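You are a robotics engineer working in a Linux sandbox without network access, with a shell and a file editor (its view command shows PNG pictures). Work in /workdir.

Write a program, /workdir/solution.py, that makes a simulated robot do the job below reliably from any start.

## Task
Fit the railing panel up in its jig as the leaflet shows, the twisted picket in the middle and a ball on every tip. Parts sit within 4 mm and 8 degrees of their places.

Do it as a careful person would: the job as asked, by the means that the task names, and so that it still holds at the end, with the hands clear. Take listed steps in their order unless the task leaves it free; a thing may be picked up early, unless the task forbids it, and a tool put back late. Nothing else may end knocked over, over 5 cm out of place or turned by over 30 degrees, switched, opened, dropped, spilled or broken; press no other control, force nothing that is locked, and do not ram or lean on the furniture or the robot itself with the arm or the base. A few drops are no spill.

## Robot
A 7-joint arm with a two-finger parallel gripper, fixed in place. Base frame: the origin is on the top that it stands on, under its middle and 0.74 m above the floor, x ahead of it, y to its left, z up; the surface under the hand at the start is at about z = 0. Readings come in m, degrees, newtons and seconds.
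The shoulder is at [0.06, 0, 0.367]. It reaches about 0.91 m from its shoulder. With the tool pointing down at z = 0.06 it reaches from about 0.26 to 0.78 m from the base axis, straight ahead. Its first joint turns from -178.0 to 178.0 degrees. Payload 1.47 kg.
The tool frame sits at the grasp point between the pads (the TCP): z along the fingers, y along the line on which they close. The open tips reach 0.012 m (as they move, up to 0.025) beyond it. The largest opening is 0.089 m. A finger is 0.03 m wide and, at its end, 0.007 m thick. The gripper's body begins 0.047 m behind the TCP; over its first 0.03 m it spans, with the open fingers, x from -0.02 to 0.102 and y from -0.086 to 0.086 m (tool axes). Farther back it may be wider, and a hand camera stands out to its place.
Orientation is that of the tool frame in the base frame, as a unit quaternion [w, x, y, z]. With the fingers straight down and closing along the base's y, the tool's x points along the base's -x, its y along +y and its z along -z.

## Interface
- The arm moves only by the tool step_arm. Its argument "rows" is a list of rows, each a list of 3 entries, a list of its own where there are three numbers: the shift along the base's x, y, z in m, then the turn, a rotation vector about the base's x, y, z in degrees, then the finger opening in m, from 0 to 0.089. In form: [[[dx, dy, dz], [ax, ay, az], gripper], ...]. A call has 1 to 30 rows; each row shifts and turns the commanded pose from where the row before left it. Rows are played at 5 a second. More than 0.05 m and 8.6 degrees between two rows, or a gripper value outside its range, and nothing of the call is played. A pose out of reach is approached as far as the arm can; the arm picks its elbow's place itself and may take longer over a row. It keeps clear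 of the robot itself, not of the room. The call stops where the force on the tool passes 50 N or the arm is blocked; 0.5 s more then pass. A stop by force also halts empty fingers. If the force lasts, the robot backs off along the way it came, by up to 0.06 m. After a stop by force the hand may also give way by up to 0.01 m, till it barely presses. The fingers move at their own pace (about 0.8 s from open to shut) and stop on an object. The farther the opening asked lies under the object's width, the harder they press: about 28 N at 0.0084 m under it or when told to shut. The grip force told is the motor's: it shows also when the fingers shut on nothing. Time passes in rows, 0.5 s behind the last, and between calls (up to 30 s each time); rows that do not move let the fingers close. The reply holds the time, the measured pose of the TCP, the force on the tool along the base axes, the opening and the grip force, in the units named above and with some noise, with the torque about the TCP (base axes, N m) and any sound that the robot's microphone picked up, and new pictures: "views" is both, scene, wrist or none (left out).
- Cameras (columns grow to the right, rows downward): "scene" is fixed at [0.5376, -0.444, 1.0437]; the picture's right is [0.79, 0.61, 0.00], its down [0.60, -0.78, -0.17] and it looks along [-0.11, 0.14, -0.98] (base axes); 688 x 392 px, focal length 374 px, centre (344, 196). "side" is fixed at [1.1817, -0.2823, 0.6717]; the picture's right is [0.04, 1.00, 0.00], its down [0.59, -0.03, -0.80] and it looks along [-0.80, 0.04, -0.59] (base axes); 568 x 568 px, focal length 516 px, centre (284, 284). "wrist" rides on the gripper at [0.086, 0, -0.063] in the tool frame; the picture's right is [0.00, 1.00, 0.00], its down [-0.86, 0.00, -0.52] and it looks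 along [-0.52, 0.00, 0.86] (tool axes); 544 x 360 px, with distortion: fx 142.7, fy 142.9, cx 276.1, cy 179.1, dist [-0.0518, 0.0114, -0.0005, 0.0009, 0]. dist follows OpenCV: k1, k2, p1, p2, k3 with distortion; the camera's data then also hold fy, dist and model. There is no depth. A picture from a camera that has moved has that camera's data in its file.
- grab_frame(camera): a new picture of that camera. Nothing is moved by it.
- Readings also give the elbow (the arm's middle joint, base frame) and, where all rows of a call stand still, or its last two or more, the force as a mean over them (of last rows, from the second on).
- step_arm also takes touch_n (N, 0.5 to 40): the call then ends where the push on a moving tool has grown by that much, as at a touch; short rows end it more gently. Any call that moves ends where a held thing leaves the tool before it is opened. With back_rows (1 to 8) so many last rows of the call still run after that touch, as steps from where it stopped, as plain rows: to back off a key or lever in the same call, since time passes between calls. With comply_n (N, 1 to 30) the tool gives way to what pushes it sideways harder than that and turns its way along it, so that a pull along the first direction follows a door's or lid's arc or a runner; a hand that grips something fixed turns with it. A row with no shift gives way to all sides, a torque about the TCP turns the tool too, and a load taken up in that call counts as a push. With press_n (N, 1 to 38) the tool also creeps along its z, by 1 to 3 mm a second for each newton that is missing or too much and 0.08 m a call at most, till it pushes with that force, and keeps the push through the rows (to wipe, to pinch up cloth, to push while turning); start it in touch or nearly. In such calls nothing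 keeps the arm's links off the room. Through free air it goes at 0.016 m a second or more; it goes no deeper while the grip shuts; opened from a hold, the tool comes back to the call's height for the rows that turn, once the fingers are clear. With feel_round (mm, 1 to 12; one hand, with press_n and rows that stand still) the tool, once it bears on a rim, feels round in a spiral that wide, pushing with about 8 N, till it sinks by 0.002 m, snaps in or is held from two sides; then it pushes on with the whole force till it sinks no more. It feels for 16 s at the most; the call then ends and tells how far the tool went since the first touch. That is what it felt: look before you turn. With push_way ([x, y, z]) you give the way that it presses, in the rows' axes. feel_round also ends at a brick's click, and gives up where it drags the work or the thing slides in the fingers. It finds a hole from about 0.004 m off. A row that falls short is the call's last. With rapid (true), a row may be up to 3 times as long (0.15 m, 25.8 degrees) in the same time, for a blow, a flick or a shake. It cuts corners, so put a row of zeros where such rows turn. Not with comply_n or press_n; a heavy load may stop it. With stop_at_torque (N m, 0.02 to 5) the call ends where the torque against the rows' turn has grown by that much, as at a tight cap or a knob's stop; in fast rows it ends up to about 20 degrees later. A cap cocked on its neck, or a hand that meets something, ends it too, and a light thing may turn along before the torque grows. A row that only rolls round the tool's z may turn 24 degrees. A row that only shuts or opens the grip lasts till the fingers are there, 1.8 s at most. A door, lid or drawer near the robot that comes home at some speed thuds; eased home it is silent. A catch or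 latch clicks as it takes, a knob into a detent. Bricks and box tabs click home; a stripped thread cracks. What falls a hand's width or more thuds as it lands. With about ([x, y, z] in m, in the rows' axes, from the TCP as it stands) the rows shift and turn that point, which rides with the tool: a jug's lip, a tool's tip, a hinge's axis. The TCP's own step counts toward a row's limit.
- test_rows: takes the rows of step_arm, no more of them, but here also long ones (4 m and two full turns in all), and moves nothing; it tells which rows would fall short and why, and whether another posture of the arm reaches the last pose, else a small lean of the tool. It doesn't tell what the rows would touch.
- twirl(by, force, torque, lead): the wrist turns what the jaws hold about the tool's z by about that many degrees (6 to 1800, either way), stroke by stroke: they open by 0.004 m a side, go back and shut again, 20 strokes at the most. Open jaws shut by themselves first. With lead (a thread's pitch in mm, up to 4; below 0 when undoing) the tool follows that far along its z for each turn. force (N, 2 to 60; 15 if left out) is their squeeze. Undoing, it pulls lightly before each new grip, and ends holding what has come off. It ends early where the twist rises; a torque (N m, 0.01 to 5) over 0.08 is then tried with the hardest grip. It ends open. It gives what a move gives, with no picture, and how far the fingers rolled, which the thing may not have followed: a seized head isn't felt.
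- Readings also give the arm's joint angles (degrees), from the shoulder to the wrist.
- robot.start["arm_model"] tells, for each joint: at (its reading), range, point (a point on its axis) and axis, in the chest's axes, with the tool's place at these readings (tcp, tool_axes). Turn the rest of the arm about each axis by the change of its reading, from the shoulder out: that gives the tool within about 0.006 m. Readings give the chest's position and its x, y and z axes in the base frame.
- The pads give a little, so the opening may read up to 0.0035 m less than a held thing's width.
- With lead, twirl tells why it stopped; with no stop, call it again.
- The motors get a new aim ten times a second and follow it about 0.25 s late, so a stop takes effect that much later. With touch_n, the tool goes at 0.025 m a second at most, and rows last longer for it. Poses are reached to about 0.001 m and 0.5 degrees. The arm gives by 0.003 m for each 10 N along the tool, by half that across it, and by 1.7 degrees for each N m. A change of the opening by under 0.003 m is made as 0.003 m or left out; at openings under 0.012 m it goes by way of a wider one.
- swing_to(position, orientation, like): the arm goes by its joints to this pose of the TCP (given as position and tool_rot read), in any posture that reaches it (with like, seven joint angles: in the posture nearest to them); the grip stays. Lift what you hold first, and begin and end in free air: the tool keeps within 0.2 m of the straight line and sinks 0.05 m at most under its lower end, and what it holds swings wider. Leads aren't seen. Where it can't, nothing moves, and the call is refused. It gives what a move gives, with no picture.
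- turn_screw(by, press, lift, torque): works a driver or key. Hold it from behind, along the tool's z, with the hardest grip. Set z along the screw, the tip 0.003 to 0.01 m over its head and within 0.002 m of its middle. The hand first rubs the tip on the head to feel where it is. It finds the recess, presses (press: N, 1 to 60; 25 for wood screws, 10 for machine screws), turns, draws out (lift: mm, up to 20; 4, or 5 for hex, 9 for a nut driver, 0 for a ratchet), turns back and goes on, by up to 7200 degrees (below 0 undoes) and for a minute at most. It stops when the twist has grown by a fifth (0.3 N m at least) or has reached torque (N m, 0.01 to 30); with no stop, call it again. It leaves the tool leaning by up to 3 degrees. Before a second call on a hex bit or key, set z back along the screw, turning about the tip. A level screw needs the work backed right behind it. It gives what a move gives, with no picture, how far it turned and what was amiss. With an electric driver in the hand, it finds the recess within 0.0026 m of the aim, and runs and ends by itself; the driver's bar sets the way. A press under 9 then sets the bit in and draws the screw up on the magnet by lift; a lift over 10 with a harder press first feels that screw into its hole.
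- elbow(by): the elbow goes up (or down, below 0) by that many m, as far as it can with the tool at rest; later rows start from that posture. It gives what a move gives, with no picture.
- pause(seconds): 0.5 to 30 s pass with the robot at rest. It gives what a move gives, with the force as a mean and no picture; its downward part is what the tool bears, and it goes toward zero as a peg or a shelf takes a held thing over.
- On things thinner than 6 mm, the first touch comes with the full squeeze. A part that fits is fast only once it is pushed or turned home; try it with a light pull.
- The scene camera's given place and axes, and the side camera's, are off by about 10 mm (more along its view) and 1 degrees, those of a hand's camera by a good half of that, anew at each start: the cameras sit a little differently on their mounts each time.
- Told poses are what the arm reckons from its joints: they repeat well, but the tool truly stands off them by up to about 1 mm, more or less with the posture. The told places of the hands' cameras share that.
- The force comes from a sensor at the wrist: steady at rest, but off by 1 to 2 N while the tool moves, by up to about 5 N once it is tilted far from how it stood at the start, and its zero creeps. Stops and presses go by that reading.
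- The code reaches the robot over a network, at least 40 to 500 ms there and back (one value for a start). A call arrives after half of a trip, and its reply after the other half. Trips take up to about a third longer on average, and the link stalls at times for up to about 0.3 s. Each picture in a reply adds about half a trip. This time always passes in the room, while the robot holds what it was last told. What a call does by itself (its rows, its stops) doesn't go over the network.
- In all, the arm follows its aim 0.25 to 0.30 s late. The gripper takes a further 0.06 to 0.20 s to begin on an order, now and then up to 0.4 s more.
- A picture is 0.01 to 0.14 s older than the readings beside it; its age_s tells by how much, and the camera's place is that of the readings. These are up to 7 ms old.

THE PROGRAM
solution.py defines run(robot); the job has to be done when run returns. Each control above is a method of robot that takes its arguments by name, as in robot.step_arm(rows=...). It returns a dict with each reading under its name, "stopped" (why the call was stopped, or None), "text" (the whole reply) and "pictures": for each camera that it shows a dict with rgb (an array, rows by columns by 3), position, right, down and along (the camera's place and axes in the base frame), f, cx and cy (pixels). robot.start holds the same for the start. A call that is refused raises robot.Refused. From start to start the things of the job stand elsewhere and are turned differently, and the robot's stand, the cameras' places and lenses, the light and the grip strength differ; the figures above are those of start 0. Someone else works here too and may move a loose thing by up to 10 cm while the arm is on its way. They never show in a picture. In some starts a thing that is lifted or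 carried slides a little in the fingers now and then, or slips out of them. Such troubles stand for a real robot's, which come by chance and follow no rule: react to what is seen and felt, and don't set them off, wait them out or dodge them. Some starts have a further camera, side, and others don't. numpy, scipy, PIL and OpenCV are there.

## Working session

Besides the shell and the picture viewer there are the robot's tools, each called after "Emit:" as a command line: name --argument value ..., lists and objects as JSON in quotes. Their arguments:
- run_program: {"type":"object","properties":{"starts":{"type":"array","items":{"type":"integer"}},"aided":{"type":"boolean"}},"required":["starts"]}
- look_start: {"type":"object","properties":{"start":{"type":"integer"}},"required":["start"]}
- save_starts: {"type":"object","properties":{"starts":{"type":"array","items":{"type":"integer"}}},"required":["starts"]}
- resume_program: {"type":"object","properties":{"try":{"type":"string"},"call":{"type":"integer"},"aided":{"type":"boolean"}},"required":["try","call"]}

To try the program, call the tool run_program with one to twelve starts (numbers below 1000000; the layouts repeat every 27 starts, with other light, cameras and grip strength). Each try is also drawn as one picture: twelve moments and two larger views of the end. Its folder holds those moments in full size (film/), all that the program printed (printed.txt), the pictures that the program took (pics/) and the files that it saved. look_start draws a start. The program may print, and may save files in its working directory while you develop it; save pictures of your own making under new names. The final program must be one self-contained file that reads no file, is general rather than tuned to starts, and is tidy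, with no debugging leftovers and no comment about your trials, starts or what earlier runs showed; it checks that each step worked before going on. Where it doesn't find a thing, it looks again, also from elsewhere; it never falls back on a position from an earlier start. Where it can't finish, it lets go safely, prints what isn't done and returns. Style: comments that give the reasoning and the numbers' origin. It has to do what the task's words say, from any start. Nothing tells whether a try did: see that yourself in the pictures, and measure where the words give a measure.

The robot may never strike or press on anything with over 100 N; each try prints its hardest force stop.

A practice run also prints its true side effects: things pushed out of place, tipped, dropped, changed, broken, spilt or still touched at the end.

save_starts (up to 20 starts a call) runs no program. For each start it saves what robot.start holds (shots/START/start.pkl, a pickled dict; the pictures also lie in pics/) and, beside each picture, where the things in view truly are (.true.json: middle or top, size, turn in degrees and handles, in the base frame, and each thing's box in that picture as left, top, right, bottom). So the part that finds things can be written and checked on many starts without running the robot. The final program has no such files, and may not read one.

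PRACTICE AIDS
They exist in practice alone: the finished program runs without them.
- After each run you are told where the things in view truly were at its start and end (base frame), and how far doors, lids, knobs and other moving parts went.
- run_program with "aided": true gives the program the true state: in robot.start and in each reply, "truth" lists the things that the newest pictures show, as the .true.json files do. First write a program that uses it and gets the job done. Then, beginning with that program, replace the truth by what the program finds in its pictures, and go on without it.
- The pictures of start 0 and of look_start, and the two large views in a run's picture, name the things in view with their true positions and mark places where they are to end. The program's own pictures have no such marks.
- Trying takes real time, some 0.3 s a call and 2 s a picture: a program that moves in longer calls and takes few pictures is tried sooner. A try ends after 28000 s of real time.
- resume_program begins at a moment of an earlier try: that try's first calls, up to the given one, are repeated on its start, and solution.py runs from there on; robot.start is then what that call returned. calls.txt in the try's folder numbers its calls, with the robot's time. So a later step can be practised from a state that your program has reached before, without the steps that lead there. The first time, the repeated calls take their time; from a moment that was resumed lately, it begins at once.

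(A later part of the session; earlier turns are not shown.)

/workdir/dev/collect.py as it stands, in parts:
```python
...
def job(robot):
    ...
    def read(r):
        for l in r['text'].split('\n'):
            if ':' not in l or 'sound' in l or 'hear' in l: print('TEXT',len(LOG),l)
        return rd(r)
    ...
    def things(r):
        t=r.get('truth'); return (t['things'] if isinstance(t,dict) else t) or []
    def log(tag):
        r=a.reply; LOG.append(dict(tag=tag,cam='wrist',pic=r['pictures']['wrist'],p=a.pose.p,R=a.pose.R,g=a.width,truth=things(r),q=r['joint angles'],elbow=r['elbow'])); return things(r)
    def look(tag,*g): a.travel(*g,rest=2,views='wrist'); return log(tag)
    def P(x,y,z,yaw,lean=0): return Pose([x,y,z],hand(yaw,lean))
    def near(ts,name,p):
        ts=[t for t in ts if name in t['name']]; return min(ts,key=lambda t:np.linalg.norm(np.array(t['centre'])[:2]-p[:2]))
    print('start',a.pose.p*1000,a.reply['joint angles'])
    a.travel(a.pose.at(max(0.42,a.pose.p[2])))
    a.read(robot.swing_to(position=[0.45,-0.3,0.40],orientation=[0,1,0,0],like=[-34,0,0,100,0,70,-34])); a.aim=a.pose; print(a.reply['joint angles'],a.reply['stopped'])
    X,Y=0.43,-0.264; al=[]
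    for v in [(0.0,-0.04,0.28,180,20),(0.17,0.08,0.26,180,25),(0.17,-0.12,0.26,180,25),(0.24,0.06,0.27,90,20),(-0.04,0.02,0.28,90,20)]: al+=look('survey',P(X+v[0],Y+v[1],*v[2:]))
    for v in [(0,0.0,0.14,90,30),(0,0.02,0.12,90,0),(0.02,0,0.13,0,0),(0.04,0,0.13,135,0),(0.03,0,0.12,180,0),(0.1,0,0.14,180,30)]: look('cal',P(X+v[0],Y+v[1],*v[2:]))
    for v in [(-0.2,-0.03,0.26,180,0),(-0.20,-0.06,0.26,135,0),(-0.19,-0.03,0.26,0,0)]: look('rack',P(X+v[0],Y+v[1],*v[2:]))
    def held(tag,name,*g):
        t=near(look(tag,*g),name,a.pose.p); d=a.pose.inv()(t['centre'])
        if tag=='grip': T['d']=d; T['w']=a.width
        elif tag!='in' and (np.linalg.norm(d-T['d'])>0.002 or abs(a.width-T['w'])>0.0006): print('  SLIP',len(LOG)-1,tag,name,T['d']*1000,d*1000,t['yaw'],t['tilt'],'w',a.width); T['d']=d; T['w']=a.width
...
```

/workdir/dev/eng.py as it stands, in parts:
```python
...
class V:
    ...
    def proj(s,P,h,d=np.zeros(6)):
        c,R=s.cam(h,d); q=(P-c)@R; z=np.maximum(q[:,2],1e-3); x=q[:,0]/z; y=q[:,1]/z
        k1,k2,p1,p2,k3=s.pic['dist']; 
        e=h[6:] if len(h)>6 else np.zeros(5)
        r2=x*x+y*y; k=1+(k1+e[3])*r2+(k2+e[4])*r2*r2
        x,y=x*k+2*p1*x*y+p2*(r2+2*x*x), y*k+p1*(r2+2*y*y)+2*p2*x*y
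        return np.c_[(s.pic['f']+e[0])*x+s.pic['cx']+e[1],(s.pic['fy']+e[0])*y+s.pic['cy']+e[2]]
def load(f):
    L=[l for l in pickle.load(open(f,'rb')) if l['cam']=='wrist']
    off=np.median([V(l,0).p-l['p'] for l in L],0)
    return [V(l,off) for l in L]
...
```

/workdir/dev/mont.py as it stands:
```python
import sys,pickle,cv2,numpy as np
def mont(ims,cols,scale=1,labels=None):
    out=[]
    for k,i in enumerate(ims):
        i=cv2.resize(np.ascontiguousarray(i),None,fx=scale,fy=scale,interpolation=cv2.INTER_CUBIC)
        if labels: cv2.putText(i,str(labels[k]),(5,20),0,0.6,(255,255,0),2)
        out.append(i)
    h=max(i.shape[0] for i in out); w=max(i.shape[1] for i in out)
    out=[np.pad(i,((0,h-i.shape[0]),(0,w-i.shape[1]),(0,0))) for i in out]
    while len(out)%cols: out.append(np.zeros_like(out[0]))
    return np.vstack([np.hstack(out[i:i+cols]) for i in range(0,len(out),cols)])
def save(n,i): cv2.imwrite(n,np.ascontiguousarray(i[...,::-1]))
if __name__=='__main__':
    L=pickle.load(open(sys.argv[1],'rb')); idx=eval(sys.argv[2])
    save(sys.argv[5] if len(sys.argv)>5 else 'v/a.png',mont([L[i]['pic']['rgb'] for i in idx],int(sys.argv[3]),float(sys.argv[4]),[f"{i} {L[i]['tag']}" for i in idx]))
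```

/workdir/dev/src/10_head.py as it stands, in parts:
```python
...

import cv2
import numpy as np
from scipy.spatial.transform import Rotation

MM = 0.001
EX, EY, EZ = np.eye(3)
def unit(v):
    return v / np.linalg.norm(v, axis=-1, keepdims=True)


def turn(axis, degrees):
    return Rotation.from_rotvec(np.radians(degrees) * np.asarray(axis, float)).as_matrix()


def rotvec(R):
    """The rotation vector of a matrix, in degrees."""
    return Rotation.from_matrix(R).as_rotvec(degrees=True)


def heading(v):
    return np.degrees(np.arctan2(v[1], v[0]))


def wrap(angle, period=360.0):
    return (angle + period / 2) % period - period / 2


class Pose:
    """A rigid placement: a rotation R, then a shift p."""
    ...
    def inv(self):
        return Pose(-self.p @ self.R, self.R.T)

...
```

Emit:
run_program --starts '[20,12,5,23]' --aided true

```text
start 20: the program ran to its end; ended at 731 s after 316 calls; force stops 0; side effects: none; picture: runs/021_start20/film.png
truly, at the start (base frame, m): punched tube rail middle [0.456, -0.366, 0.01], turned 0.0 degrees; punched flat rail middle [0.432, -0.404, 0.004], turned 0.0 degrees; end post middle [0.17, -0.374, 0.098], turned 0.0 degrees; end post middle [0.17, -0.324, 0.098], turned 0.0 degrees; plain picket middle [0.17, -0.274, 0.094], turned 0.0 degrees; twisted picket middle [0.17, -0.224, 0.094], turned 0.0 degrees; plain picket middle [0.17, -0.174, 0.094], turned 0.0 degrees; cast picket shoe middle [0.646, -0.406, 0.012], turned -1.0 degrees; cast picket shoe middle [0.773, -0.354, 0.012], turned 7.0 degrees; large ball finial middle [0.665, -0.311, 0.026], turned 6.0 degrees; small ball finial middle [0.612, -0.157, 0.02], turned -11.0 degrees; small ball finial middle [0.685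, -0.23, 0.02], turned -23.0 degrees; small ball finial middle [0.718, -0.182, 0.02], turned 26.0 degrees; large ball finial middle [0.736, -0.288, 0.026], turned -38.0 degrees
truly, at the end (base frame, m): punched tube rail middle [0.43, -0.264, 0.018], turned 0.0 degrees; punched flat rail middle [0.43, -0.264, 0.172], turned 0.0 degrees; end post middle [0.56, -0.264, 0.098], turned 0.0 degrees; end post middle [0.3, -0.264, 0.098], turned 2.0 degrees; plain picket middle [0.495, -0.264, 0.098], turned 3.0 degrees; twisted picket middle [0.43, -0.264, 0.098], turned 2.0 degrees; plain picket middle [0.365, -0.264, 0.098], turned 2.0 degrees; cast picket shoe middle [0.365, -0.264, 0.04], turned -87.0 degrees; cast picket shoe middle [0.773, -0.354, 0.012], turned 7.0 degrees; large ball finial middle [0.3, -0.264, 0.202], turned -87.0 degrees; small ball finial middle [0.495, -0.264, 0.196], turned -87.0 degrees; small ball finial middle [0.429, -0.264, 0.196], turned -88.0 degrees; small ball finial middle [0.365, -0.264, 0.196], turned -88.0 degrees; large ball finial middle [0.736, -0.288, 0.026], turned -38.0 degrees; leaflet middle [0.492, 0.038, 0.133], turned 1.0 degrees
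start [ 175.6 -315.8  344.6] [-42.5, -29.5, -23.5, 139.2, -12.1, 68.7, 121.2]
[-29.8, 2.4, -7.9, 102.2, 0.3, 75.2, -37.8] None
tube (0, 0) depth 28.0 [-0.06, -0.11, -0.05]
TEXT 77 heard: thud
flat (0, 0) depth 25.9 [-0.07, -0.07, -0.03]

start 12: the program ran to its end; ended at 678 s after 312 calls; force stops 0; side effects: none; picture: runs/021_start12/film.png
truly, at the start (base frame, m): punched tube rail middle [0.393, -0.342, 0.01], turned 0.0 degrees; punched flat rail middle [0.432, -0.428, 0.016], turned 4.0 degrees; end post middle [0.17, -0.374, 0.098], turned 0.0 degrees; end post middle [0.17, -0.324, 0.098], turned 0.0 degrees; plain picket middle [0.17, -0.274, 0.094], turned 0.0 degrees; twisted picket middle [0.17, -0.224, 0.094], turned 0.0 degrees; plain picket middle [0.17, -0.174, 0.094], turned 0.0 degrees; cast picket shoe middle [0.67, -0.39, 0.012], turned 9.0 degrees; cast picket shoe middle [0.662, -0.33, 0.012], turned 3.0 degrees; large ball finial middle [0.602, -0.35, 0.026], turned 3.0 degrees; small ball finial middle [0.647, -0.189, 0.02], turned 26.0 degrees; small ball finial middle [0.655, -0.255, 0.02], turned 7.0 degrees; small ball finial middle [0.707, -0.177, 0.02], turned -24.0 degrees; large ball finial middle [0.752, -0.291, 0.026], turned 19.0 degrees
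truly, at the end (base frame, m): punched tube rail middle [0.43, -0.264, 0.018], turned 0.0 degrees; punched flat rail middle [0.43, -0.264, 0.172], turned 0.0 degrees; end post middle [0.56, -0.264, 0.098], turned 1.0 degrees; end post middle [0.3, -0.264, 0.098], turned 3.0 degrees; plain picket middle [0.495, -0.264, 0.098], turned 3.0 degrees; twisted picket middle [0.43, -0.264, 0.098], turned 3.0 degrees; plain picket middle [0.365, -0.264, 0.098], turned 2.0 degrees; cast picket shoe middle [0.67, -0.39, 0.012], turned 9.0 degrees; cast picket shoe middle [0.365, -0.264, 0.04], turned -87.0 degrees; large ball finial middle [0.301, -0.265, 0.202], turned -88.0 degrees; small ball finial middle [0.495, -0.264, 0.196], turned -87.0 degrees; small ball finial middle [0.431, -0.265, 0.196], turned -86.0 degrees; small ball finial middle [0.366, -0.265, 0.196], turned -88.0 degrees; large ball finial middle [0.752, -0.291, 0.026], turned 19.0 degrees; leaflet middle [0.437, 0.056, 0.133], turned 4.0 degrees
start [ 192.2 -353.7  359.1] [-74.0, -18.8, 4.0, 130.6, 1.4, 68.4, 109.2]
[-44.2, 2.5, 6.8, 101.9, -0.2, 75.7, -37.3] None
tube (0, 0) depth 26.9 [-0.03, -0.17, -0.07]
  SLIP 74 carry shoe [-0.8  1.1 15.1] [-0.4 -0.9 15.1] -111.0 0 w 0.0288
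flat (0, 0) depth 27.3 [0.0, 0.06, 0.02]
  SLIP 128 over small [0.4 0.6 8.2] [-0.6 -0.9  9.1] -97.0 1 w 0.0239

start 5: the program ran to its end; ended at 75 s after 28 calls; force stops 0; side effects: none; picture: runs/021_start5/film.png
truly, at the start (base frame, m): punched tube rail middle [0.41, -0.357, 0.01], turned -1.0 degrees; punched flat rail middle [0.39, -0.48, 0.004], turned 2.0 degrees; end post middle [0.17, -0.374, 0.098], turned 0.0 degrees; end post middle [0.17, -0.324, 0.098], turned 0.0 degrees; plain picket middle [0.17, -0.274, 0.094], turned 0.0 degrees; twisted picket middle [0.17, -0.224, 0.094], turned 0.0 degrees; plain picket middle [0.17, -0.174, 0.094], turned 0.0 degrees; cast picket shoe middle [0.662, -0.37, 0.012], turned -13.0 degrees; cast picket shoe middle [0.786, -0.294, 0.012], turned -26.0 degrees; large ball finial middle [0.606, -0.371, 0.026], turned -1.0 degrees; small ball finial middle [0.668, -0.116, 0.02], turned -1.0 degrees; small ball finial middle [0.677, -0.301, 0.02], turned -2.0 degrees; small ball finial middle [0.625, -0.062, 0.02], turned -5.0 degrees; large ball finial middle [0.655, -0.423, 0.026], turned 1.0 degrees
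truly, at the end (base frame, m): punched tube rail middle [0.411, -0.344, 0.01], turned 1.0 degrees; punched flat rail middle [0.39, -0.48, 0.004], turned 2.0 degrees; end post middle [0.17, -0.374, 0.098], turned 0.0 degrees; end post middle [0.17, -0.324, 0.098], turned 0.0 degrees; plain picket middle [0.17, -0.274, 0.094], turned 0.0 degrees; twisted picket middle [0.17, -0.224, 0.094], turned 0.0 degrees; plain picket middle [0.17, -0.174, 0.094], turned 0.0 degrees; cast picket shoe middle [0.662, -0.37, 0.012], turned -13.0 degrees; cast picket shoe middle [0.786, -0.294, 0.012], turned -26.0 degrees; large ball finial middle [0.606, -0.371, 0.026], turned -1.0 degrees; small ball finial middle [0.668, -0.116, 0.02], turned -1.0 degrees; small ball finial middle [0.677, -0.301, 0.02], turned -2.0 degrees; small ball finial middle [0.625, -0.062, 0.02], turned -5.0 degrees; large ball finial middle [0.655, -0.423, 0.026], turned 1.0 degrees; leaflet middle [0.435, 0.088, 0.133], turned 7.0 degrees
start [ 294.5 -281.3  340.2] [-55.4, -20.5, 4.7, 135.2, 1.7, 65.3, 128.3]
[-37.5, 2.7, 0.0, 101.7, -0.1, 75.8, -37.3] None
MISHAP 19 stopped in row 4: the held thing left the tool; the commanded pose is now the measured one

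start 23: the program ran to its end; ended at 582 s after 285 calls; force stops 0; side effects: none; picture: runs/021_start23/film.png
truly, at the start (base frame, m): punched tube rail middle [0.466, -0.34, 0.01], turned 2.0 degrees; punched flat rail middle [0.518, -0.423, 0.016], turned 2.0 degrees; end post middle [0.17, -0.374, 0.098], turned 0.0 degrees; end post middle [0.17, -0.324, 0.098], turned 0.0 degrees; plain picket middle [0.17, -0.274, 0.094], turned 0.0 degrees; twisted picket middle [0.17, -0.224, 0.094], turned 0.0 degrees; plain picket middle [0.17, -0.174, 0.094], turned 0.0 degrees; cast picket shoe middle [0.655, -0.365, 0.012], turned -1.0 degrees; cast picket shoe middle [0.771, -0.364, 0.012], turned 12.0 degrees; large ball finial middle [0.671, -0.311, 0.026], turned -15.0 degrees; small ball finial middle [0.636, -0.201, 0.02], turned -28.0 degrees; small ball finial middle [0.723, -0.224, 0.02], turned 25.0 degrees; small ball finial middle [0.829, -0.211, 0.012], turned 61.0 degrees; large ball finial middle [0.78, -0.294, 0.026], turned -22.0 degrees
truly, at the end (base frame, m): punched tube rail middle [0.43, -0.264, 0.018], turned 0.0 degrees; punched flat rail middle [0.43, -0.264, 0.172], turned 0.0 degrees; end post middle [0.56, -0.264, 0.098], turned 0.0 degrees; end post middle [0.3, -0.264, 0.098], turned 3.0 degrees; plain picket middle [0.495, -0.264, 0.098], turned 3.0 degrees; twisted picket middle [0.43, -0.264, 0.098], turned 3.0 degrees; plain picket middle [0.365, -0.264, 0.098], turned 1.0 degrees; cast picket shoe middle [0.365, -0.264, 0.04], turned -89.0 degrees; cast picket shoe middle [0.771, -0.364, 0.012], turned 12.0 degrees; large ball finial middle [0.3, -0.264, 0.202], turned -88.0 degrees; small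 ball finial middle [0.495, -0.264, 0.196], turned -87.0 degrees; small ball finial middle [0.43, -0.264, 0.196], turned -87.0 degrees; small ball finial middle [0.829, -0.211, 0.012], turned 61.0 degrees; large ball finial middle [0.78, -0.294, 0.026], turned -22.0 degrees
start [472.1 -22.6 354.3] [79.8, -40.9, -66.0, 122.4, -37.4, 79.6, -151.8]
[-24.9, 2.9, -13.2, 101.6, 0.9, 75.8, -38.2] None
tube (0, 0) depth 26.4 [0.11, 0.16, -0.11]
  SLIP 30 over post [-0.9  0.5 63.7] [-1.   0.3 66.4] 0.0 0 w 0.0198
TEXT 77 heard: thud
  SLIP 87 carry flat [-0.1  0.3 22.5] [-0.3  0.3 25. ] 0.0 3 w 0.025
flat (0, 0) depth 26.7 [-0.03, 0.13, -0.02]
```

```bash
cd /workdir; cat > dev/col.py <<'E'
import sys; sys.path.insert(0,'dev')
from eng import *
np.set_printoptions(precision=2)
for run in ['018_start1','018_start9','021_start20','021_start12','021_start5','021_start23']:
    L=pickle.load(open(f'runs/{run}/log.pkl','rb')); Vs=load(f'runs/{run}/log.pkl'); h=np.zeros(6)
    def col(P,idx):
        out=[]
        for i in idx:
            v=Vs[i]; uv=v.proj(np.array(P,float),h); ok=(uv[:,0]>80)&(uv[:,0]<470)&(uv[:,1]>5)&(uv[:,1]<205)
            out.append(v.img[uv[ok,1].round().astype(int),uv[ok,0].round().astype(int)])
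        return np.vstack(out)
    wood=np.median(col([[x,-0.2,0] for x in np.arange(.28,.55,.01)],range(5)),0); s=f'{run} wood {wood.round()} '
    T={(t['name'],tuple(t['centre'])):t for l in L[:5] for t in l['truth']}.values()
    G={'jig':[[x,-0.25,0.008] for x in np.arange(.38,.5,.01)],'floor':[[x,-0.6,0] for x in np.arange(.38,.7,.02)],'paper':[[0.95,y,0] for y in(-.3,-.28,-.32)],'rack':[[0.17,y,0.028] for y in(-.349,-.299,-.249)]}
    for t in T:
        n=t['name'].split()[1] if 'punched' in t['name'] or 'post' in t['name'] else 'shoe' if 'shoe' in t['name'] else t['name'].split()[0]; c=np.array(t['centre'])
        if n=='leaflet': continue
        P=[c+[0,0,0.008]] if n in('large','small') else [c+[d,0,0.003] for d in(-.03,.03)] if n in('tube','flat') else [c]
        G.setdefault(n,[]).extend(P)
    print(s)
    o=''
    for n,P in G.items():
        q=col(P,range(5))/wood
        if len(q): m=np.median(q,0); o+=f"{n} b{m[1]:.2f} c{np.log(m[2]/m[0]):.2f} g{np.log(m[1]/m[0]):.2f}|"
    print('  ',o)
E
python3 dev/col.py; python3 - <<'E'
import sys; sys.path.insert(0,'/workdir/dev')
from mont import *
ims=[]
for run,i in [('021_start12',1),('021_start5',3),('021_start23',1)]:
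    im=pickle.load(open(f'/workdir/runs/{run}/log.pkl','rb'))[i]['pic']['rgb']; f=cv2.GaussianBlur(im.astype(np.float32),(0,0),0.6); w=np.median(f[60:200,150:330].reshape(-1,3),0); q=f/w
    c=np.log((q[...,2]+.03)/(q[...,0]+.03)); ims+=[im[:300],cv2.applyColorMap(np.clip(128+c*100,0,255).astype(np.uint8),cv2.COLORMAP_TURBO)[:300,:,::-1],cv2.applyColorMap(np.clip(q[...,1]*170,0,255).astype(np.uint8),cv2.COLORMAP_TURBO)[:300,:,::-1]]
save('/workdir/v/a.png',mont(ims,3,1.1))
E
```

```text
018_start1 wood [170. 136.  97.] 
   jig b0.54 c1.31 g0.55|floor b0.43 c0.33 g0.12|paper b1.26 c0.38 g0.13|rack b0.26 c-0.25 g-0.17|tube b0.50 c0.57 g0.18|flat b0.35 c0.22 g0.03|post b0.29 c0.03 g-0.01|plain b0.47 c0.08 g0.02|shoe b0.21 c-0.08 g-0.08|large b0.70 c0.39 g0.12|small b0.52 c-0.83 g-0.13|
018_start9 wood [144. 121.  84.] 
   jig b0.58 c1.44 g0.64|floor b0.49 c0.34 g0.11|paper b1.49 c0.39 g0.13|rack b0.39 c-0.18 g-0.15|tube b0.50 c0.60 g0.20|flat b0.59 c0.58 g0.20|post b0.20 c0.26 g0.06|plain b0.30 c0.31 g0.09|shoe b0.29 c0.36 g0.11|large b1.22 c0.49 g0.17|small b0.62 c-0.81 g-0.14|
021_start20 wood [156. 126.  85.] 
   jig b0.64 c1.43 g0.62|floor b0.53 c0.35 g0.12|paper b1.66 c0.41 g0.15|rack b0.41 c-0.14 g-0.13|tube b0.61 c0.59 g0.18|flat b0.61 c0.58 g0.17|post b0.24 c0.31 g0.09|plain b0.26 c0.25 g0.04|twisted b0.51 c0.28 g0.07|shoe b0.18 c0.16 g0.02|large b1.40 c0.52 g0.18|small b0.64 c-0.71 g-0.12|
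021_start12 wood [128.  98.  63.] 
   jig b0.64 c1.44 g0.64|floor b0.58 c0.32 g0.10|paper b1.62 c0.40 g0.15|rack b0.41 c-0.13 g-0.11|tube b0.59 c0.58 g0.19|flat b0.68 c0.54 g0.19|post b0.20 c-0.03 g-0.06|plain b0.61 c0.14 g0.03|twisted b0.53 c0.23 g0.05|shoe b0.29 c0.15 g-0.02|large b1.07 c0.43 g0.14|small b0.58 c-0.78 g-0.17|
021_start5 wood [149. 116.  80.] 
   jig b0.62 c1.44 g0.63|floor b0.52 c0.36 g0.13|paper b1.72 c0.41 g0.15|rack b0.45 c-0.20 g-0.12|tube b0.56 c0.61 g0.21|flat b0.58 c0.65 g0.22|post b0.27 c0.30 g0.07|plain b0.40 c0.18 g0.04|twisted b0.51 c0.15 g0.04|shoe b0.39 c0.47 g0.15|large b1.15 c0.46 g0.16|small b0.84 c-0.39 g-0.02|
021_start23 wood [107.  92.  67.] 
   jig b0.63 c1.45 g0.65|floor b0.58 c0.35 g0.13|paper b1.63 c0.41 g0.14|rack b0.40 c-0.10 g-0.09|tube b0.62 c0.61 g0.20|flat b0.67 c0.62 g0.21|post b0.22 c0.21 g0.07|plain b0.25 c0.32 g0.06|twisted b0.44 c0.14 g0.02|shoe b0.34 c0.44 g0.14|large b1.16 c0.47 g0.16|small b0.88 c-0.48 g-0.05|
```

View /workdir/v/a.png

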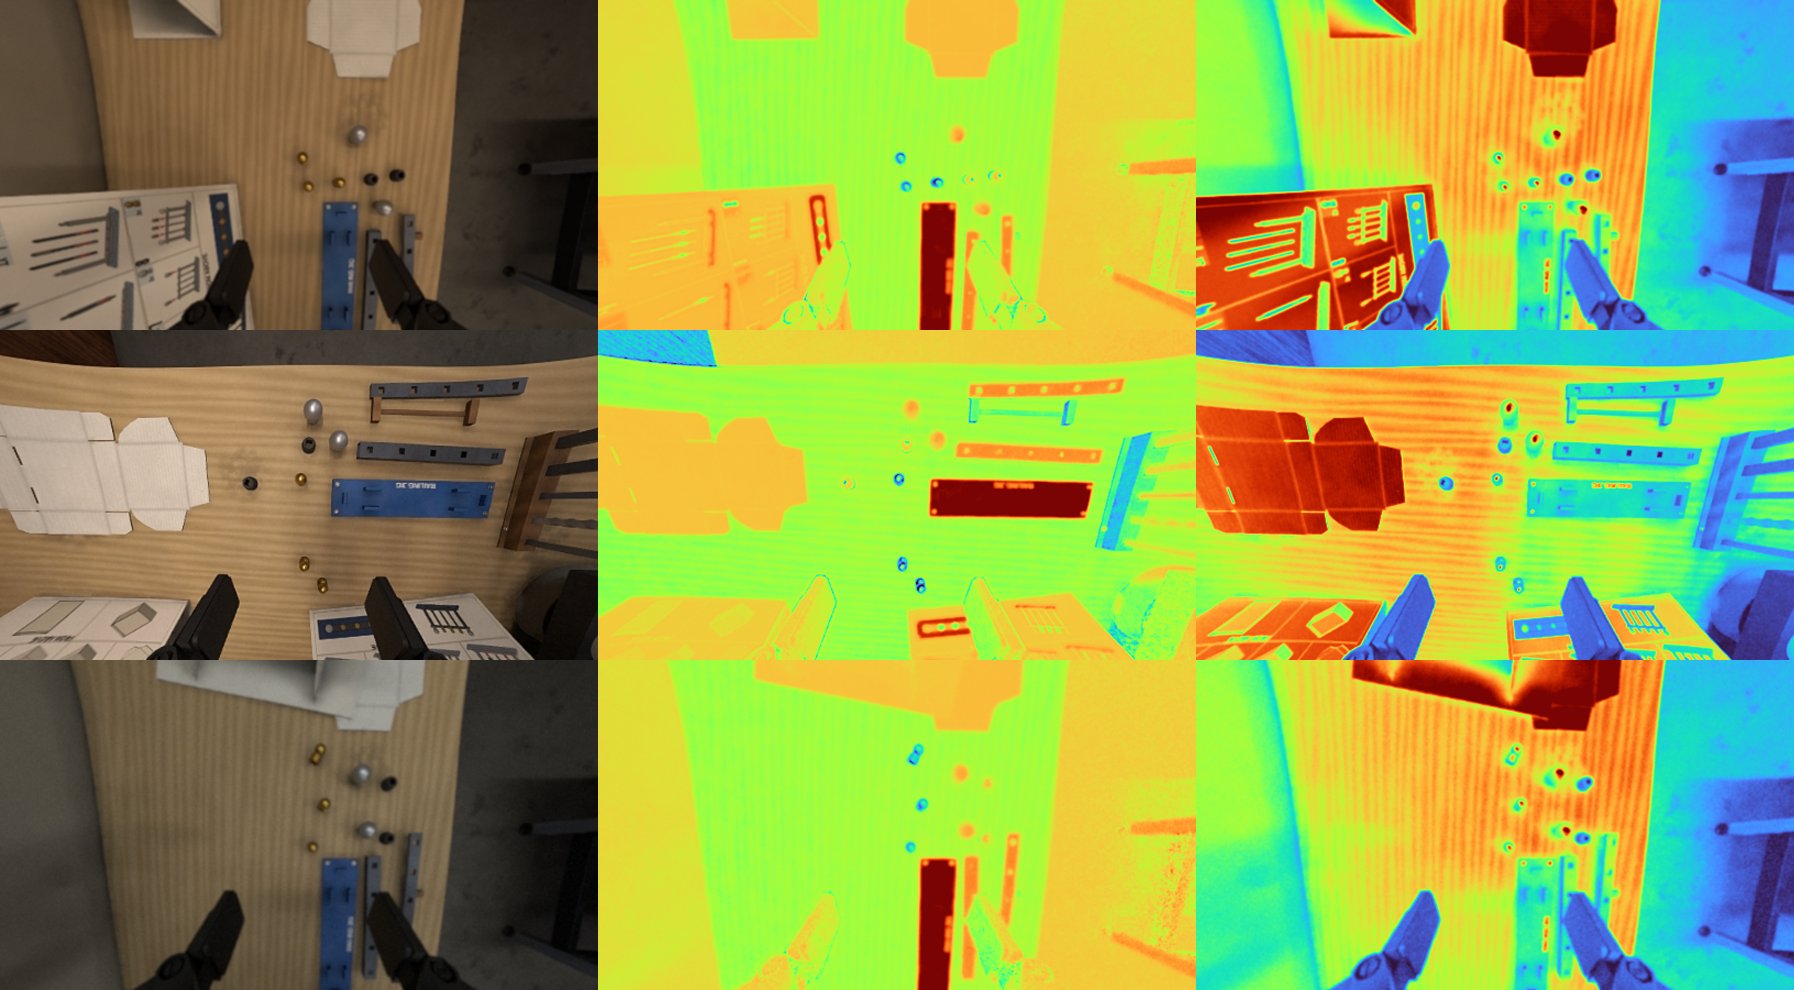

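```bash
cd /workdir; cat > dev/src/15_parts.py <<'E'
# --------------------------------------------------------------------------------------------
# The parts. Sizes in mm, measured in close pictures and by the grip.
# --------------------------------------------------------------------------------------------

Solid = namedtuple("Solid", "shape middle half")  # shape: box, rod (along z), ball or hole
Kind = namedtuple("Kind", "name colour width solids")


def solid(shape, half_x, half_y, bottom, top, x=0.0):
    return Solid(shape, np.array([x, 0, (bottom + top) / 2]) * MM,
                 np.array([half_x, half_y, (top - bottom) / 2]) * MM)


def rail_kind(name, width, height):
    holes = [solid("hole", 6, 6, height / 2 - 2, height / 2, x=65 * i) for i in range(-2, 3)]
    return Kind(name, "steel", width * MM,
                [solid("box", 150, width / 2, -height / 2, height / 2)] + holes)


def bar_kind(name, width, *waist):
    # Both ends taper from 12 to 7 mm square over their last 4 mm.
    return Kind(name, "iron", width * MM,
                [solid("box", 6, 6, -86, 86), solid("box", 3.5, 3.5, -90, 90), *waist])


def ball_kind(name, colour, radius, centre):
    return Kind(name, colour, 2 * radius * MM,
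                [solid("ball", radius, radius, centre - radius, centre + radius),
                 solid("rod", 12, 12, 0, 12), solid("rod", 8.5, 8.5, 12, 20)])


# Rails lie along their x and bars along their z, both about their middles.
# Shoes and balls have their origin in the middle of the face that they stand on.
JIG = Kind("jig", "blue", 0.08, [solid("box", 180, 40, 0, 7)])
TUBE = rail_kind("tube rail", 30, 20)
FLAT = rail_kind("flat rail", 25, 8)
POST = bar_kind("end post", 20, solid("box", 10, 10, -70, 70))
PLAIN = bar_kind("plain picket", 12)
TWISTED = bar_kind("twisted picket", 16, solid("rod", 7.5, 7.5, -58, 58))
SHOE = Kind("shoe", "black", 0.029, [solid("rod", 14.5, 14.5, 0, 9.5),
                                     solid("rod", 11.5, 11.5, 13, 22), solid("rod", 10, 10, 9, 23)])
LARGE = ball_kind("large ball", "silver", 18, 34)
SMALL = ball_kind("small ball", "gold", 12, 29)
BARS = (POST, PLAIN, TWISTED)

PITCH = 65 * MM  # from hole to hole
# Heights over the table in the finished panel.
JIG_TOP, TUBE_TOP, SHOULDER, FLAT_TOP, TIP = 0.008, 0.028, 0.168, 0.176, 0.188


class Thing:
    """A part at a pose in the base frame."""

    def __init__(self, kind, pose, score=1.0):
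        self.kind, self.pose, self.score = kind, pose, score

    @property
    def middle(self):
        return self.pose(self.kind.solids[0].middle)

    @property
    def upright(self):
        return self.pose.R[2, 2] > 0.9


E
cat > dev/src/30_vision.py <<'E'
# --------------------------------------------------------------------------------------------
# Seeing
# --------------------------------------------------------------------------------------------

def ramp(x, zero, one):
    return np.clip((x - zero) / (one - zero), 0, 1)


def blur(image, sigma):
    return cv2.GaussianBlur(image.astype(np.float32), (0, 0), sigma)


def sample(image, uv, how=cv2.INTER_LINEAR):
    """The image at pixel places given as an array of rows by columns by 2."""
    return cv2.remap(image, uv.astype(np.float32), None, how)


def told_pose(picture):
    axes = np.array([picture["right"], picture["down"], picture["along"]]).T
    return Pose(picture["position"], Rotation.from_matrix(axes).as_matrix())


def tip_reach(opening):
    """How far the finger tips lie beyond the TCP: 24.5 mm shut, 12 mm wide open."""
    return 0.0245 - 1.58 * opening ** 2


class Picture:
    """A picture of any camera, taken at its word."""

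    def __init__(self, picture):
        self.data = picture
        self.rgb = blur(picture["rgb"], 0.6)
        self.clear = np.ones(self.rgb.shape[:2], np.float32)

    @property
    def camera(self):
        return told_pose(self.data)

    def pixels(self, points):
        """Points in the camera's frame to pixels."""
        data = self.data
        k1, k2, p1, p2, _ = data.get("dist", [0] * 5)
        depth = np.maximum(points[..., 2], 1e-3)
        x, y = np.clip(points[..., 0] / depth, -3, 3), np.clip(points[..., 1] / depth, -3, 3)
        r2 = x * x + y * y
        k = 1 + k1 * r2 + k2 * r2 * r2
        x, y = x * k + 2 * p1 * x * y + p2 * (r2 + 2 * x * x), y * k + p1 * (r2 + 2 * y * y) + 2 * p2 * x * y
        return np.stack([data["f"] * x + data["cx"], data.get("fy", data["f"]) * y + data["cy"]], -1)

    def project(self, points):
        return self.pixels(self.camera.inv()(points))


class Eye:
    """What is known about the hand's camera: where it sits, and the colour it gives the wood."""

    def __init__(self, tool, picture):
        self.told = self.mount = tool.inv() @ told_pose(picture)
        self.wood = None


class View(Picture):
    """A picture of the hand's camera."""

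    def __init__(self, eye, picture, position, opening):
        super().__init__(picture)
        self.eye = eye
        # The camera's axes are told with one more digit than the tool's.
        self.tool = Pose(position, told_pose(picture).R @ eye.told.R.T)
        # The lens smears beyond 55 degrees off its axis, and the hand hides the foot of the picture.
        self.clear[:5] = self.clear[305:] = self.clear[:, :85] = self.clear[:, 467:] = 0
        inner, tip = opening / 2, tip_reach(opening)
        for side in (-1, 1):
            for box in (((-0.016, 0.016), (inner - 0.001, inner + 0.012), (-0.03, tip + 0.001)),
                        ((-0.018, 0.018), (inner + 0.002, inner + 0.021), (-0.04, 0.0)),
                        ((-0.02, 0.02), (inner * 0.5 + 0.005, inner + 0.04), (-0.07, -0.022))):
                corners = np.array(list(product(*box))) * [1, side, 1]
                uv = self.pixels(eye.mount.inv()(corners))
                cv2.fillConvexPoly(self.clear, cv2.convexHull(uv.round().astype(np.int32)), 0)

    @property
    def camera(self):
        return self.tool @ self.eye.mount

    @cached_property
    def contrast(self):
        """Brightness and tint against the wood's. Shadows leave no mark in the tint."""
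        q = self.rgb / self.eye.wood
        return np.dstack([q.mean(2), 1.5 * (q[..., 2] - q[..., 0])]).astype(np.float32)

    @cached_property
    def colours(self):
        """For each colour, how much each pixel looks like it (0 to 1).

        The hue, log(blue / red) against the wood's, hardly changes with the lighting: gold -0.8,
        brown racks -0.15, wood 0, floor, paper and silver 0.4, steel 0.6 and the jig 1.4.
        """
        q = self.rgb / self.eye.wood
        hue = np.log((q[..., 2] + 0.03) / (q[..., 0] + 0.03))
        light = q[..., 1]
        # The hand shades the table, so brightness is taken against that of the wood nearby.
        wooden = (np.abs(hue) < 0.1) & (light > 0.4)
        light = light * (blur(wooden, 12) + 0.02) / (blur(wooden * light, 12) + 0.02)
        black = ramp(light, 0.55, 0.4) * ramp(hue, -0.3, -0.1) * ramp(hue, 1.0, 0.8)
        grey = ramp(hue, 0.1, 0.25) * ramp(hue, 1.1, 0.9)
        colours = {
            "wood": ramp(np.abs(hue), 0.17, 0.1) * ramp(light, 0.5, 0.65),
            "brown": ramp(hue, -0.03, -0.1) * ramp(light, 0.9, 0.7),
            "gold": ramp(hue, -0.2, -0.45),
            "silver": grey * ramp(light, 0.45, 0.65),
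            "steel": ramp(hue, 0.2, 0.45) * ramp(hue, 1.1, 0.9) * ramp(light, 1.1, 0.9),
            "iron": np.maximum(black, grey * ramp(light, 1.2, 1.0)),
            "black": black,
            "blue": ramp(hue, 0.5, 1.0),
        }
        return {name: image.astype(np.float32) for name, image in colours.items()}


def outline(part, eye):
    """Points along the outline of one solid as seen from `eye`, with their tangents."""
    shape, middle, half = part
    eye = eye - middle
    lines = []

    def straight(centre, axis):
        count = max(2, min(25, int(half[axis] / 0.002)))
        along = np.linspace(-1, 1, count) * (half[axis] - min(0.002, 0.6 * half[axis]))
        lines.append((centre + along[:, None] * np.eye(3)[axis], np.tile(np.eye(3)[axis], (count, 1))))

    angles = np.linspace(0, 2 * np.pi, 36, endpoint=False)[:, None]
    if shape == "ball":
        towards, k = unit(eye), half[0] / np.linalg.norm(eye)
        a = unit(np.cross(towards, [0.1, 0.2, 1]))
        b = np.cross(towards, a)
        ring = a * np.cos(angles) + b * np.sin(angles)
        lines.append((half[0] * (k * towards + np.sqrt(1 - k * k) * ring), np.cross(towards, ring)))
    elif shape == "rod":
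        ring = EX * np.cos(angles) + EY * np.sin(angles)
        facing = ring @ eye > half[0]
        for end in (-1, 1):
            rim = ring[facing != (end * eye[2] > half[2])]
            lines.append((half[0] * rim + end * half[2] * EZ, np.cross(EZ, rim)))
            if facing.any():
                aside = end * np.degrees(np.arccos(half[0] / np.hypot(*eye[:2])))
                straight(half[0] * turn(EZ, heading(eye) + aside) @ EX, 2)
    else:
        for axis, first, second in product(range(3), (-1, 1), (-1, 1)):
            corner = np.roll([0, first, second], axis)
            faces_seen = np.sum(corner * eye > half)
            if (corner[2] == 1 and eye[2] > 0) if shape == "hole" else faces_seen == 1:
                straight(corner * half, axis)
    if not lines:
        return np.zeros((0, 3)), np.zeros((0, 3))
    return middle + np.vstack([p for p, _ in lines]), np.vstack([t for _, t in lines])


def in_line(part, eye, points):
    """Which of the sight lines from `eye` through the points meet the solid."""
    start, way = (eye - part.middle) / part.half, (points - eye) / part.half + 1e-12
    near, far = np.zeros(len(points)), np.full(len(points), np.inf)
    round_axes = {"rod": 2, "ball": 3}.get(part.shape, 0)
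    if round_axes:
        s, w = start[:round_axes], way[:, :round_axes]
        a, b = np.sum(w * w, 1), w @ s
        root = np.sqrt(np.maximum(b * b - a * (s @ s - 1), 0))
        near, far = np.maximum(near, (-b - root) / a), (-b + root) / a
    for axis in range(round_axes, 3):
        t = (np.array([[-1], [1]]) - start[axis]) / way[:, axis]
        near, far = np.maximum(near, t.min(0)), np.minimum(far, t.max(0))
    return near < far


def silhouette(view, kind, seen, others=()):
    """The part's outline in a view: points in its own frame, pixels and outward normals.

    `seen` is its pose in the camera's frame. Stretches in line with other things are left out.
    """
    eye = seen.inv().p
    found = []
    for part in kind.solids:
        points, tangents = outline(part, eye)
        uv = view.pixels(seen(points))
        along = unit(view.pixels(seen(points + 1e-4 * tangents)) - uv + 1e-9)
        normals = along[:, ::-1] * [-1, 1]
        outward = np.sign(np.sum((uv - view.pixels(seen(part.middle))) * normals, 1) + 1e-9)
        normals *= outward[:, None] * (-1 if part.shape == "hole" else 1)
        keep = seen(points)[:, 2] > 0.02
        for other in kind.solids:
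            if other is not part and "hole" not in (other.shape, part.shape):
                keep &= ~in_line(other, eye, points)
        found.append(np.hstack([points, uv, normals])[keep])
    found = np.vstack(found)
    for thing in others:
        camera = thing.pose.inv() @ view.camera
        for other in thing.kind.solids:
            found = found[~in_line(other, camera.p, (camera @ seen)(found[:, :3]))]
    if len(found):
        found = found[sample(view.clear, (found[:, 3:5] + 2 * found[:, 5:])[None])[0] > 0.99]
    return found[:, :3], found[:, 3:5], found[:, 5:]


def edges(view, colour, uv, normals, reach):
    """Search along each normal for the step from that colour to another: offsets and weights."""
    steps = np.arange(-reach - 2, reach + 2.01, 0.5)
    at = uv[:, None] + steps[:, None] * normals[:, None]
    along = normals[:, None, ::-1] * [-1, 1]
    profile = sum(sample(view.contrast, at + k * along, cv2.INTER_CUBIC) for k in (-1, 0, 1)) / 3
    slope = np.linalg.norm(gaussian_filter1d(profile, 1.0, axis=1, order=1), axis=2) * 2
    member = sample(view.colours[colour], at)
    change = np.clip(member[:, :-8] - member[:, 8:], 0, 1)
    before, here, after = slope[:, 3:-5], slope[:, 4:-4], slope[:, 5:-3]
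    steps = steps[4:-4]
    # 0.08 per pixel is the slope of a clear edge; the wood's grain gives about 0.02.
    weight = np.minimum(here / 0.08, 1) * (0.15 + 0.85 * change) * ((here >= before) & (here > after))
    pick = np.arange(len(uv)), np.argmax(weight * np.sqrt(here) * np.exp(-(steps / reach) ** 2), 1)
    bend = np.minimum(before[pick] - 2 * here[pick] + after[pick], -1e-9)
    offsets = steps[pick[1]] + 0.5 * np.clip(0.5 * (before[pick] - after[pick]) / bend, -1, 1)
    return offsets, weight[pick]


def adjust(views, kind, place, spread, reaches, others=()):
    """Fit parameters so that a part's outline meets the edges in the views.

    place(x, view) is the part's pose in that camera's frame; spread[i] is how far x[i] is expected
    to lie from 0. Returns x and the share of the outline that has a fitting edge within a pixel.
    """
    spread = np.asarray(spread, float)
    free = np.flatnonzero(spread)
    x, support = np.zeros(len(spread)), 0.0
    for reach in reaches:
        rows, agreed = [], []
        for view in views:
            points, uv, normals = silhouette(view, kind, place(x, view), others)
            if len(points) < 4:
                continue
            offsets, weights = edges(view, kind.colour, uv, normals, reach)
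            slopes = [np.sum((view.pixels(place(x + 0.01 * spread * (np.arange(len(x)) == i), view)(points))
                              - uv) * normals, 1) / 0.01 for i in free]
            agreed.append((np.abs(offsets) < 1) * np.minimum(2 * weights, 1))
            # Neighbours along an edge err together: a view counts as 20 readings good to 0.3 px.
            rows.append(np.column_stack(slopes + [offsets, weights * min(1, 20 / len(points)) / 0.3 ** 2]))
        if not rows:
            break
        rows = np.vstack(rows)
        J, offsets, weights = rows[:, :-2], rows[:, -2], rows[:, -1]
        step = np.zeros(len(free))
        for scale in np.linspace(reach, max(0.5, reach / 4), 6):
            w = weights / (1 + ((offsets - J @ step) / scale) ** 2)
            step = np.linalg.solve(J.T @ (w[:, None] * J) + np.eye(len(free)),
                                   J.T @ (w * offsets) - x[free] / spread[free])
        x[free] += step * spread[free]
        support = np.concatenate(agreed).mean()
    return x, support


def nudge(pose, x, pivot):
    """Shift a pose by x[:3] mm and turn it by x[3:] degrees, in the axes of `pivot` and about it."""
    return pivot @ Pose(x[:3] * MM, turn(x[3:6], 1)) @ pivot.inv() @ pose


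def refine(views, thing, spread, reaches=(5, 3, 2, 1.5, 1.5), pivot=None, others=()):
    """A thing that stands still, fitted to views. By default it turns about its origin, in base axes."""
    pivot = pivot or Pose(thing.pose.p)
    x, support = adjust(views, thing.kind, lambda x, view: view.camera.inv() @ nudge(thing.pose, x, pivot),
                        spread, reaches, others)
    return Thing(thing.kind, nudge(thing.pose, x, pivot), support)


def refine_held(views, kind, grip, spread, reaches=(4, 3, 2, 1.5, 1.5)):
    """The same for a thing in the hand; `grip` is its pose in the tool's frame."""
    x, support = adjust(views, kind, lambda x, view: view.eye.mount.inv() @ nudge(grip, x, Pose()),
                        spread, reaches)
    return nudge(grip, x, Pose()), support


def calibrate(views, jig):
    """Find the camera's true mount together with the jig, from views with the hand turned many ways.

    The told mount is off by some 6 mm and 0.6 degrees, far more than the holes forgive.
    """
    eye = views[0].eye

    def poses(x):
        return nudge(eye.mount, x[:6], Pose(eye.mount.p)), nudge(jig, x[6:], Pose(jig.p))

    def place(x, view):
        mount, plate = poses(x)
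        return (view.tool @ mount).inv() @ plate

    x, support = adjust(views, JIG, place, [8, 8, 8, 1, 1, 1, 20, 20, 1, 0, 0, 3],
                        (14, 10, 6, 4, 3, 2, 1.5, 1.5))
    eye.mount, jig = poses(x)
    return jig, support


def blue_plates(picture):
    """Blue patches on the table within reach, the most jig-like first: (misfit, pose)."""
    cell = 3 * MM
    line = np.arange(-0.9, 0.9, cell)
    grid = np.dstack([*np.meshgrid(line, line), np.full((len(line),) * 2, JIG_TOP)])
    blue = ((picture.rgb[..., 2] > 1.4 * picture.rgb[..., 0] + 4) * picture.clear).astype(np.float32)
    mask = (sample(blue, picture.project(grid)) > 0.5).astype(np.uint8)
    found = []
    for contour in cv2.findContours(mask, cv2.RETR_EXTERNAL, cv2.CHAIN_APPROX_NONE)[0]:
        centre, sides, angle = cv2.minAreaRect(contour)
        centre, (width, length) = line[0] + cell * np.array(centre), np.sort(sides) * cell
        if width > 0.04 and length > 0.1 and 0.25 < np.hypot(*centre) < 0.8:
            # The plate's x is its long side, taken to point away from the robot.
            yaw = heading(centre) + wrap(angle + 90 * (sides[1] > sides[0]) - heading(centre), 180)
            found.append((abs(length - 0.36) + 4 * abs(width - 0.08), Pose([*centre, 0], turn(EZ, yaw))))
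    return sorted(found, key=lambda item: item[0])


def wood_colour(view, jig):
    """The median of the warm pixels round the jig."""
    around = np.dstack([*np.meshgrid(np.linspace(-0.25, 0.25, 50), np.linspace(-0.12, 0.12, 30)),
                        np.zeros((30, 50))])
    rgb = sample(view.rgb, view.project(jig(around))).reshape(-1, 3)
    return np.median(rgb[rgb[:, 2] < 0.8 * rgb[:, 0]], 0)


E
python3 - <<'E'
s=open('/workdir/dev/src/10_head.py').read()
s=s.replace('''import cv2
import numpy as np
''','''from collections import namedtuple
from functools import cached_property
from itertools import product

import cv2
import numpy as np
from scipy.ndimage import gaussian_filter1d
''')
open('/workdir/dev/src/10_head.py','w').write(s)
E
cat > dev/lib.py <<'E'
import glob,pickle,sys,time
sys.path.insert(0,'/workdir/dev')
from mont import mont,save
for f in sorted(glob.glob('/workdir/dev/src/*.py')): exec(compile(open(f).read(),f,'exec'))
np.set_printoptions(suppress=True,linewidth=170,precision=1)
KINDS={'tube':TUBE,'flat':FLAT,'post':POST,'plain':PLAIN,'twisted':TWISTED,'shoe':SHOE,'large':LARGE,'small':SMALL}
def truth(l):
    out=[]
    for t in l['truth']:
        for k,K in KINDS.items():
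            if k in t['name']:
                c=np.array(t['centre'],float)
                if K in(SHOE,LARGE,SMALL) and t['tilt']<20: c[2]-=t['size'][2]/2
                th=Thing(K,Pose(c,turn(EZ,t['yaw']))); th.t=t; out.append(th)
    return out
def loadrun(run,cal=True):
    L=pickle.load(open(f'/workdir/runs/{run}/log.pkl','rb')); eye=Eye(Pose(L[0]['p'],L[0]['R']),L[0]['pic'])
    mk=lambda l: View(eye,l['pic'],l['p'],l['g'])
    v=mk(L[0]); jig=blue_plates(v)[0][1]; eye.wood=wood_colour(v,jig); j0=jig
    if cal: jig,s=calibrate([mk(l) for l in L if l['tag'] in('survey','cal')][:11],jig); print(run,'jig',j0.p*1000,jig.p*1000,'%.2f'%heading(jig.R[:,0]),'mount',(eye.mount.p-eye.told.p)*1000,rotvec(eye.mount.R@eye.told.R.T)*10,'sup %.2f'%s)
    return L,mk,eye,jig
def draw(v,things,sc=3,held=False,box=None,r=2):
    im=cv2.resize(np.clip(v.data['rgb']*(170/v.eye.wood.max())*(0.6+0.4*v.clear[...,None]),0,255).astype(np.uint8),None,fx=sc,fy=sc,interpolation=cv2.INTER_CUBIC); al=[]
    for t in things:
        P,uv,n=silhouette(v,t.kind,(v.eye.mount if held else v.camera).inv()@t.pose); al.append(uv)
        for a in uv: cv2.circle(im,tuple(((a+.5)*sc-.5).round().astype(int)),1,(0,255,0),-1)
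    if box=='auto':
        c=np.clip(v.pixels((v.eye.mount if held else v.camera).inv()(things[0].middle)),40,[500,320]).astype(int); box=(c[0]-40,c[1]-40,c[0]+40,c[1]+40)
    return im[box[1]*sc:box[3]*sc,box[0]*sc:box[2]*sc] if box else im
RUNS=['018_start1','018_start9','021_start20','021_start12','021_start5','021_start23']
E
cat > dev/t1.py <<'E'
from lib import *
for s in range(27):
    d=pickle.load(open(f'/workdir/shots/{s}/start.pkl','rb')); o=''
    for c in('scene','side'):
        b=blue_plates(Picture(d['pictures'][c])); o+=' '.join('%.2f (%.0f %.0f %.0f)'%(m,*(p.p[:2]*1000),heading(p.R[:,0])) for m,p in b[:2])+' | '
    if s in(0,3,7,15,22,23,24): print(s,o)
ims=[]
for r in RUNS:
    t=time.time(); L,mk,eye,jig=loadrun(r); print('  %.1f s'%(time.time()-t))
    if r in RUNS[:2]: ims+=[draw(mk(L[i]),[Thing(JIG,jig)],2,box=(80,0,470,310)) for i in(5,len(L)//5 if len(L)>50 else 9)]
save('/workdir/v/a.png',mont(ims,2))
E
cd dev; python3 t1.py
```

```text
0 0.02 (411 -262 0) | 0.01 (425 -262 1) | 
3 0.07 (456 -269 2) 0.24 (-527 120 103) | 0.01 (429 -265 -1) 0.32 (648 73 10) | 
7 0.01 (426 -272 -1) | 0.01 (432 -263 1) 0.29 (495 -31 -9) | 
15 0.02 (444 -267 0) 0.06 (-453 286 115) | 0.03 (412 -258 -0) 0.23 (499 99 -14) | 
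22 0.02 (435 -260 -0) | 0.01 (442 -264 -0) 0.36 (-559 211 -118) | 
23 0.00 (441 -256 1) | 0.00 (420 -248 -0) | 
24 0.01 (250 426 89) | 0.01 (276 426 90) 0.33 (10 567 86) | 
018_start1 jig [ 438.  -259.5    0. ] [ 428.2 -264.4    1.2] -0.07 mount [-14.6   4.4   5.9] [2.9 2.7 0.2] sup 0.90
  0.6 s
018_start9 jig [ 427.5 -261.     0. ] [ 429.4 -263.3    0.9] 0.09 mount [ 0.  -0.1 -1.5] [-4.7  2.8  0.8] sup 0.90
  0.4 s
021_start20 jig [ 430.5 -258.     0. ] [ 429.7 -264.3    0.9] -0.05 mount [ 1.1  1.1 -4.3] [-4.6 -0.2 -6.9] sup 0.91
  0.5 s
021_start12 jig [ 423.  -268.5    0. ] [ 429.1 -263.4    0.9] 0.03 mount [10.3 -5.6 -4.4] [-1.7 -1.3  1.1] sup 0.90
  0.5 s
021_start5 jig [ 424.5 -265.5    0. ] [ 429.1 -264.9    0.7] -0.13 mount [3.5 3.8 5.3] [ 8.5 -2.8 -0.2] sup 0.91
  0.4 s
021_start23 jig [ 433.5 -267.     0. ] [ 428.9 -264.     0.5] -0.07 mount [-1.7 -1.6 -0.8] [ 4.1 -2.5 -3.2] sup 0.92
  0.4 s
```

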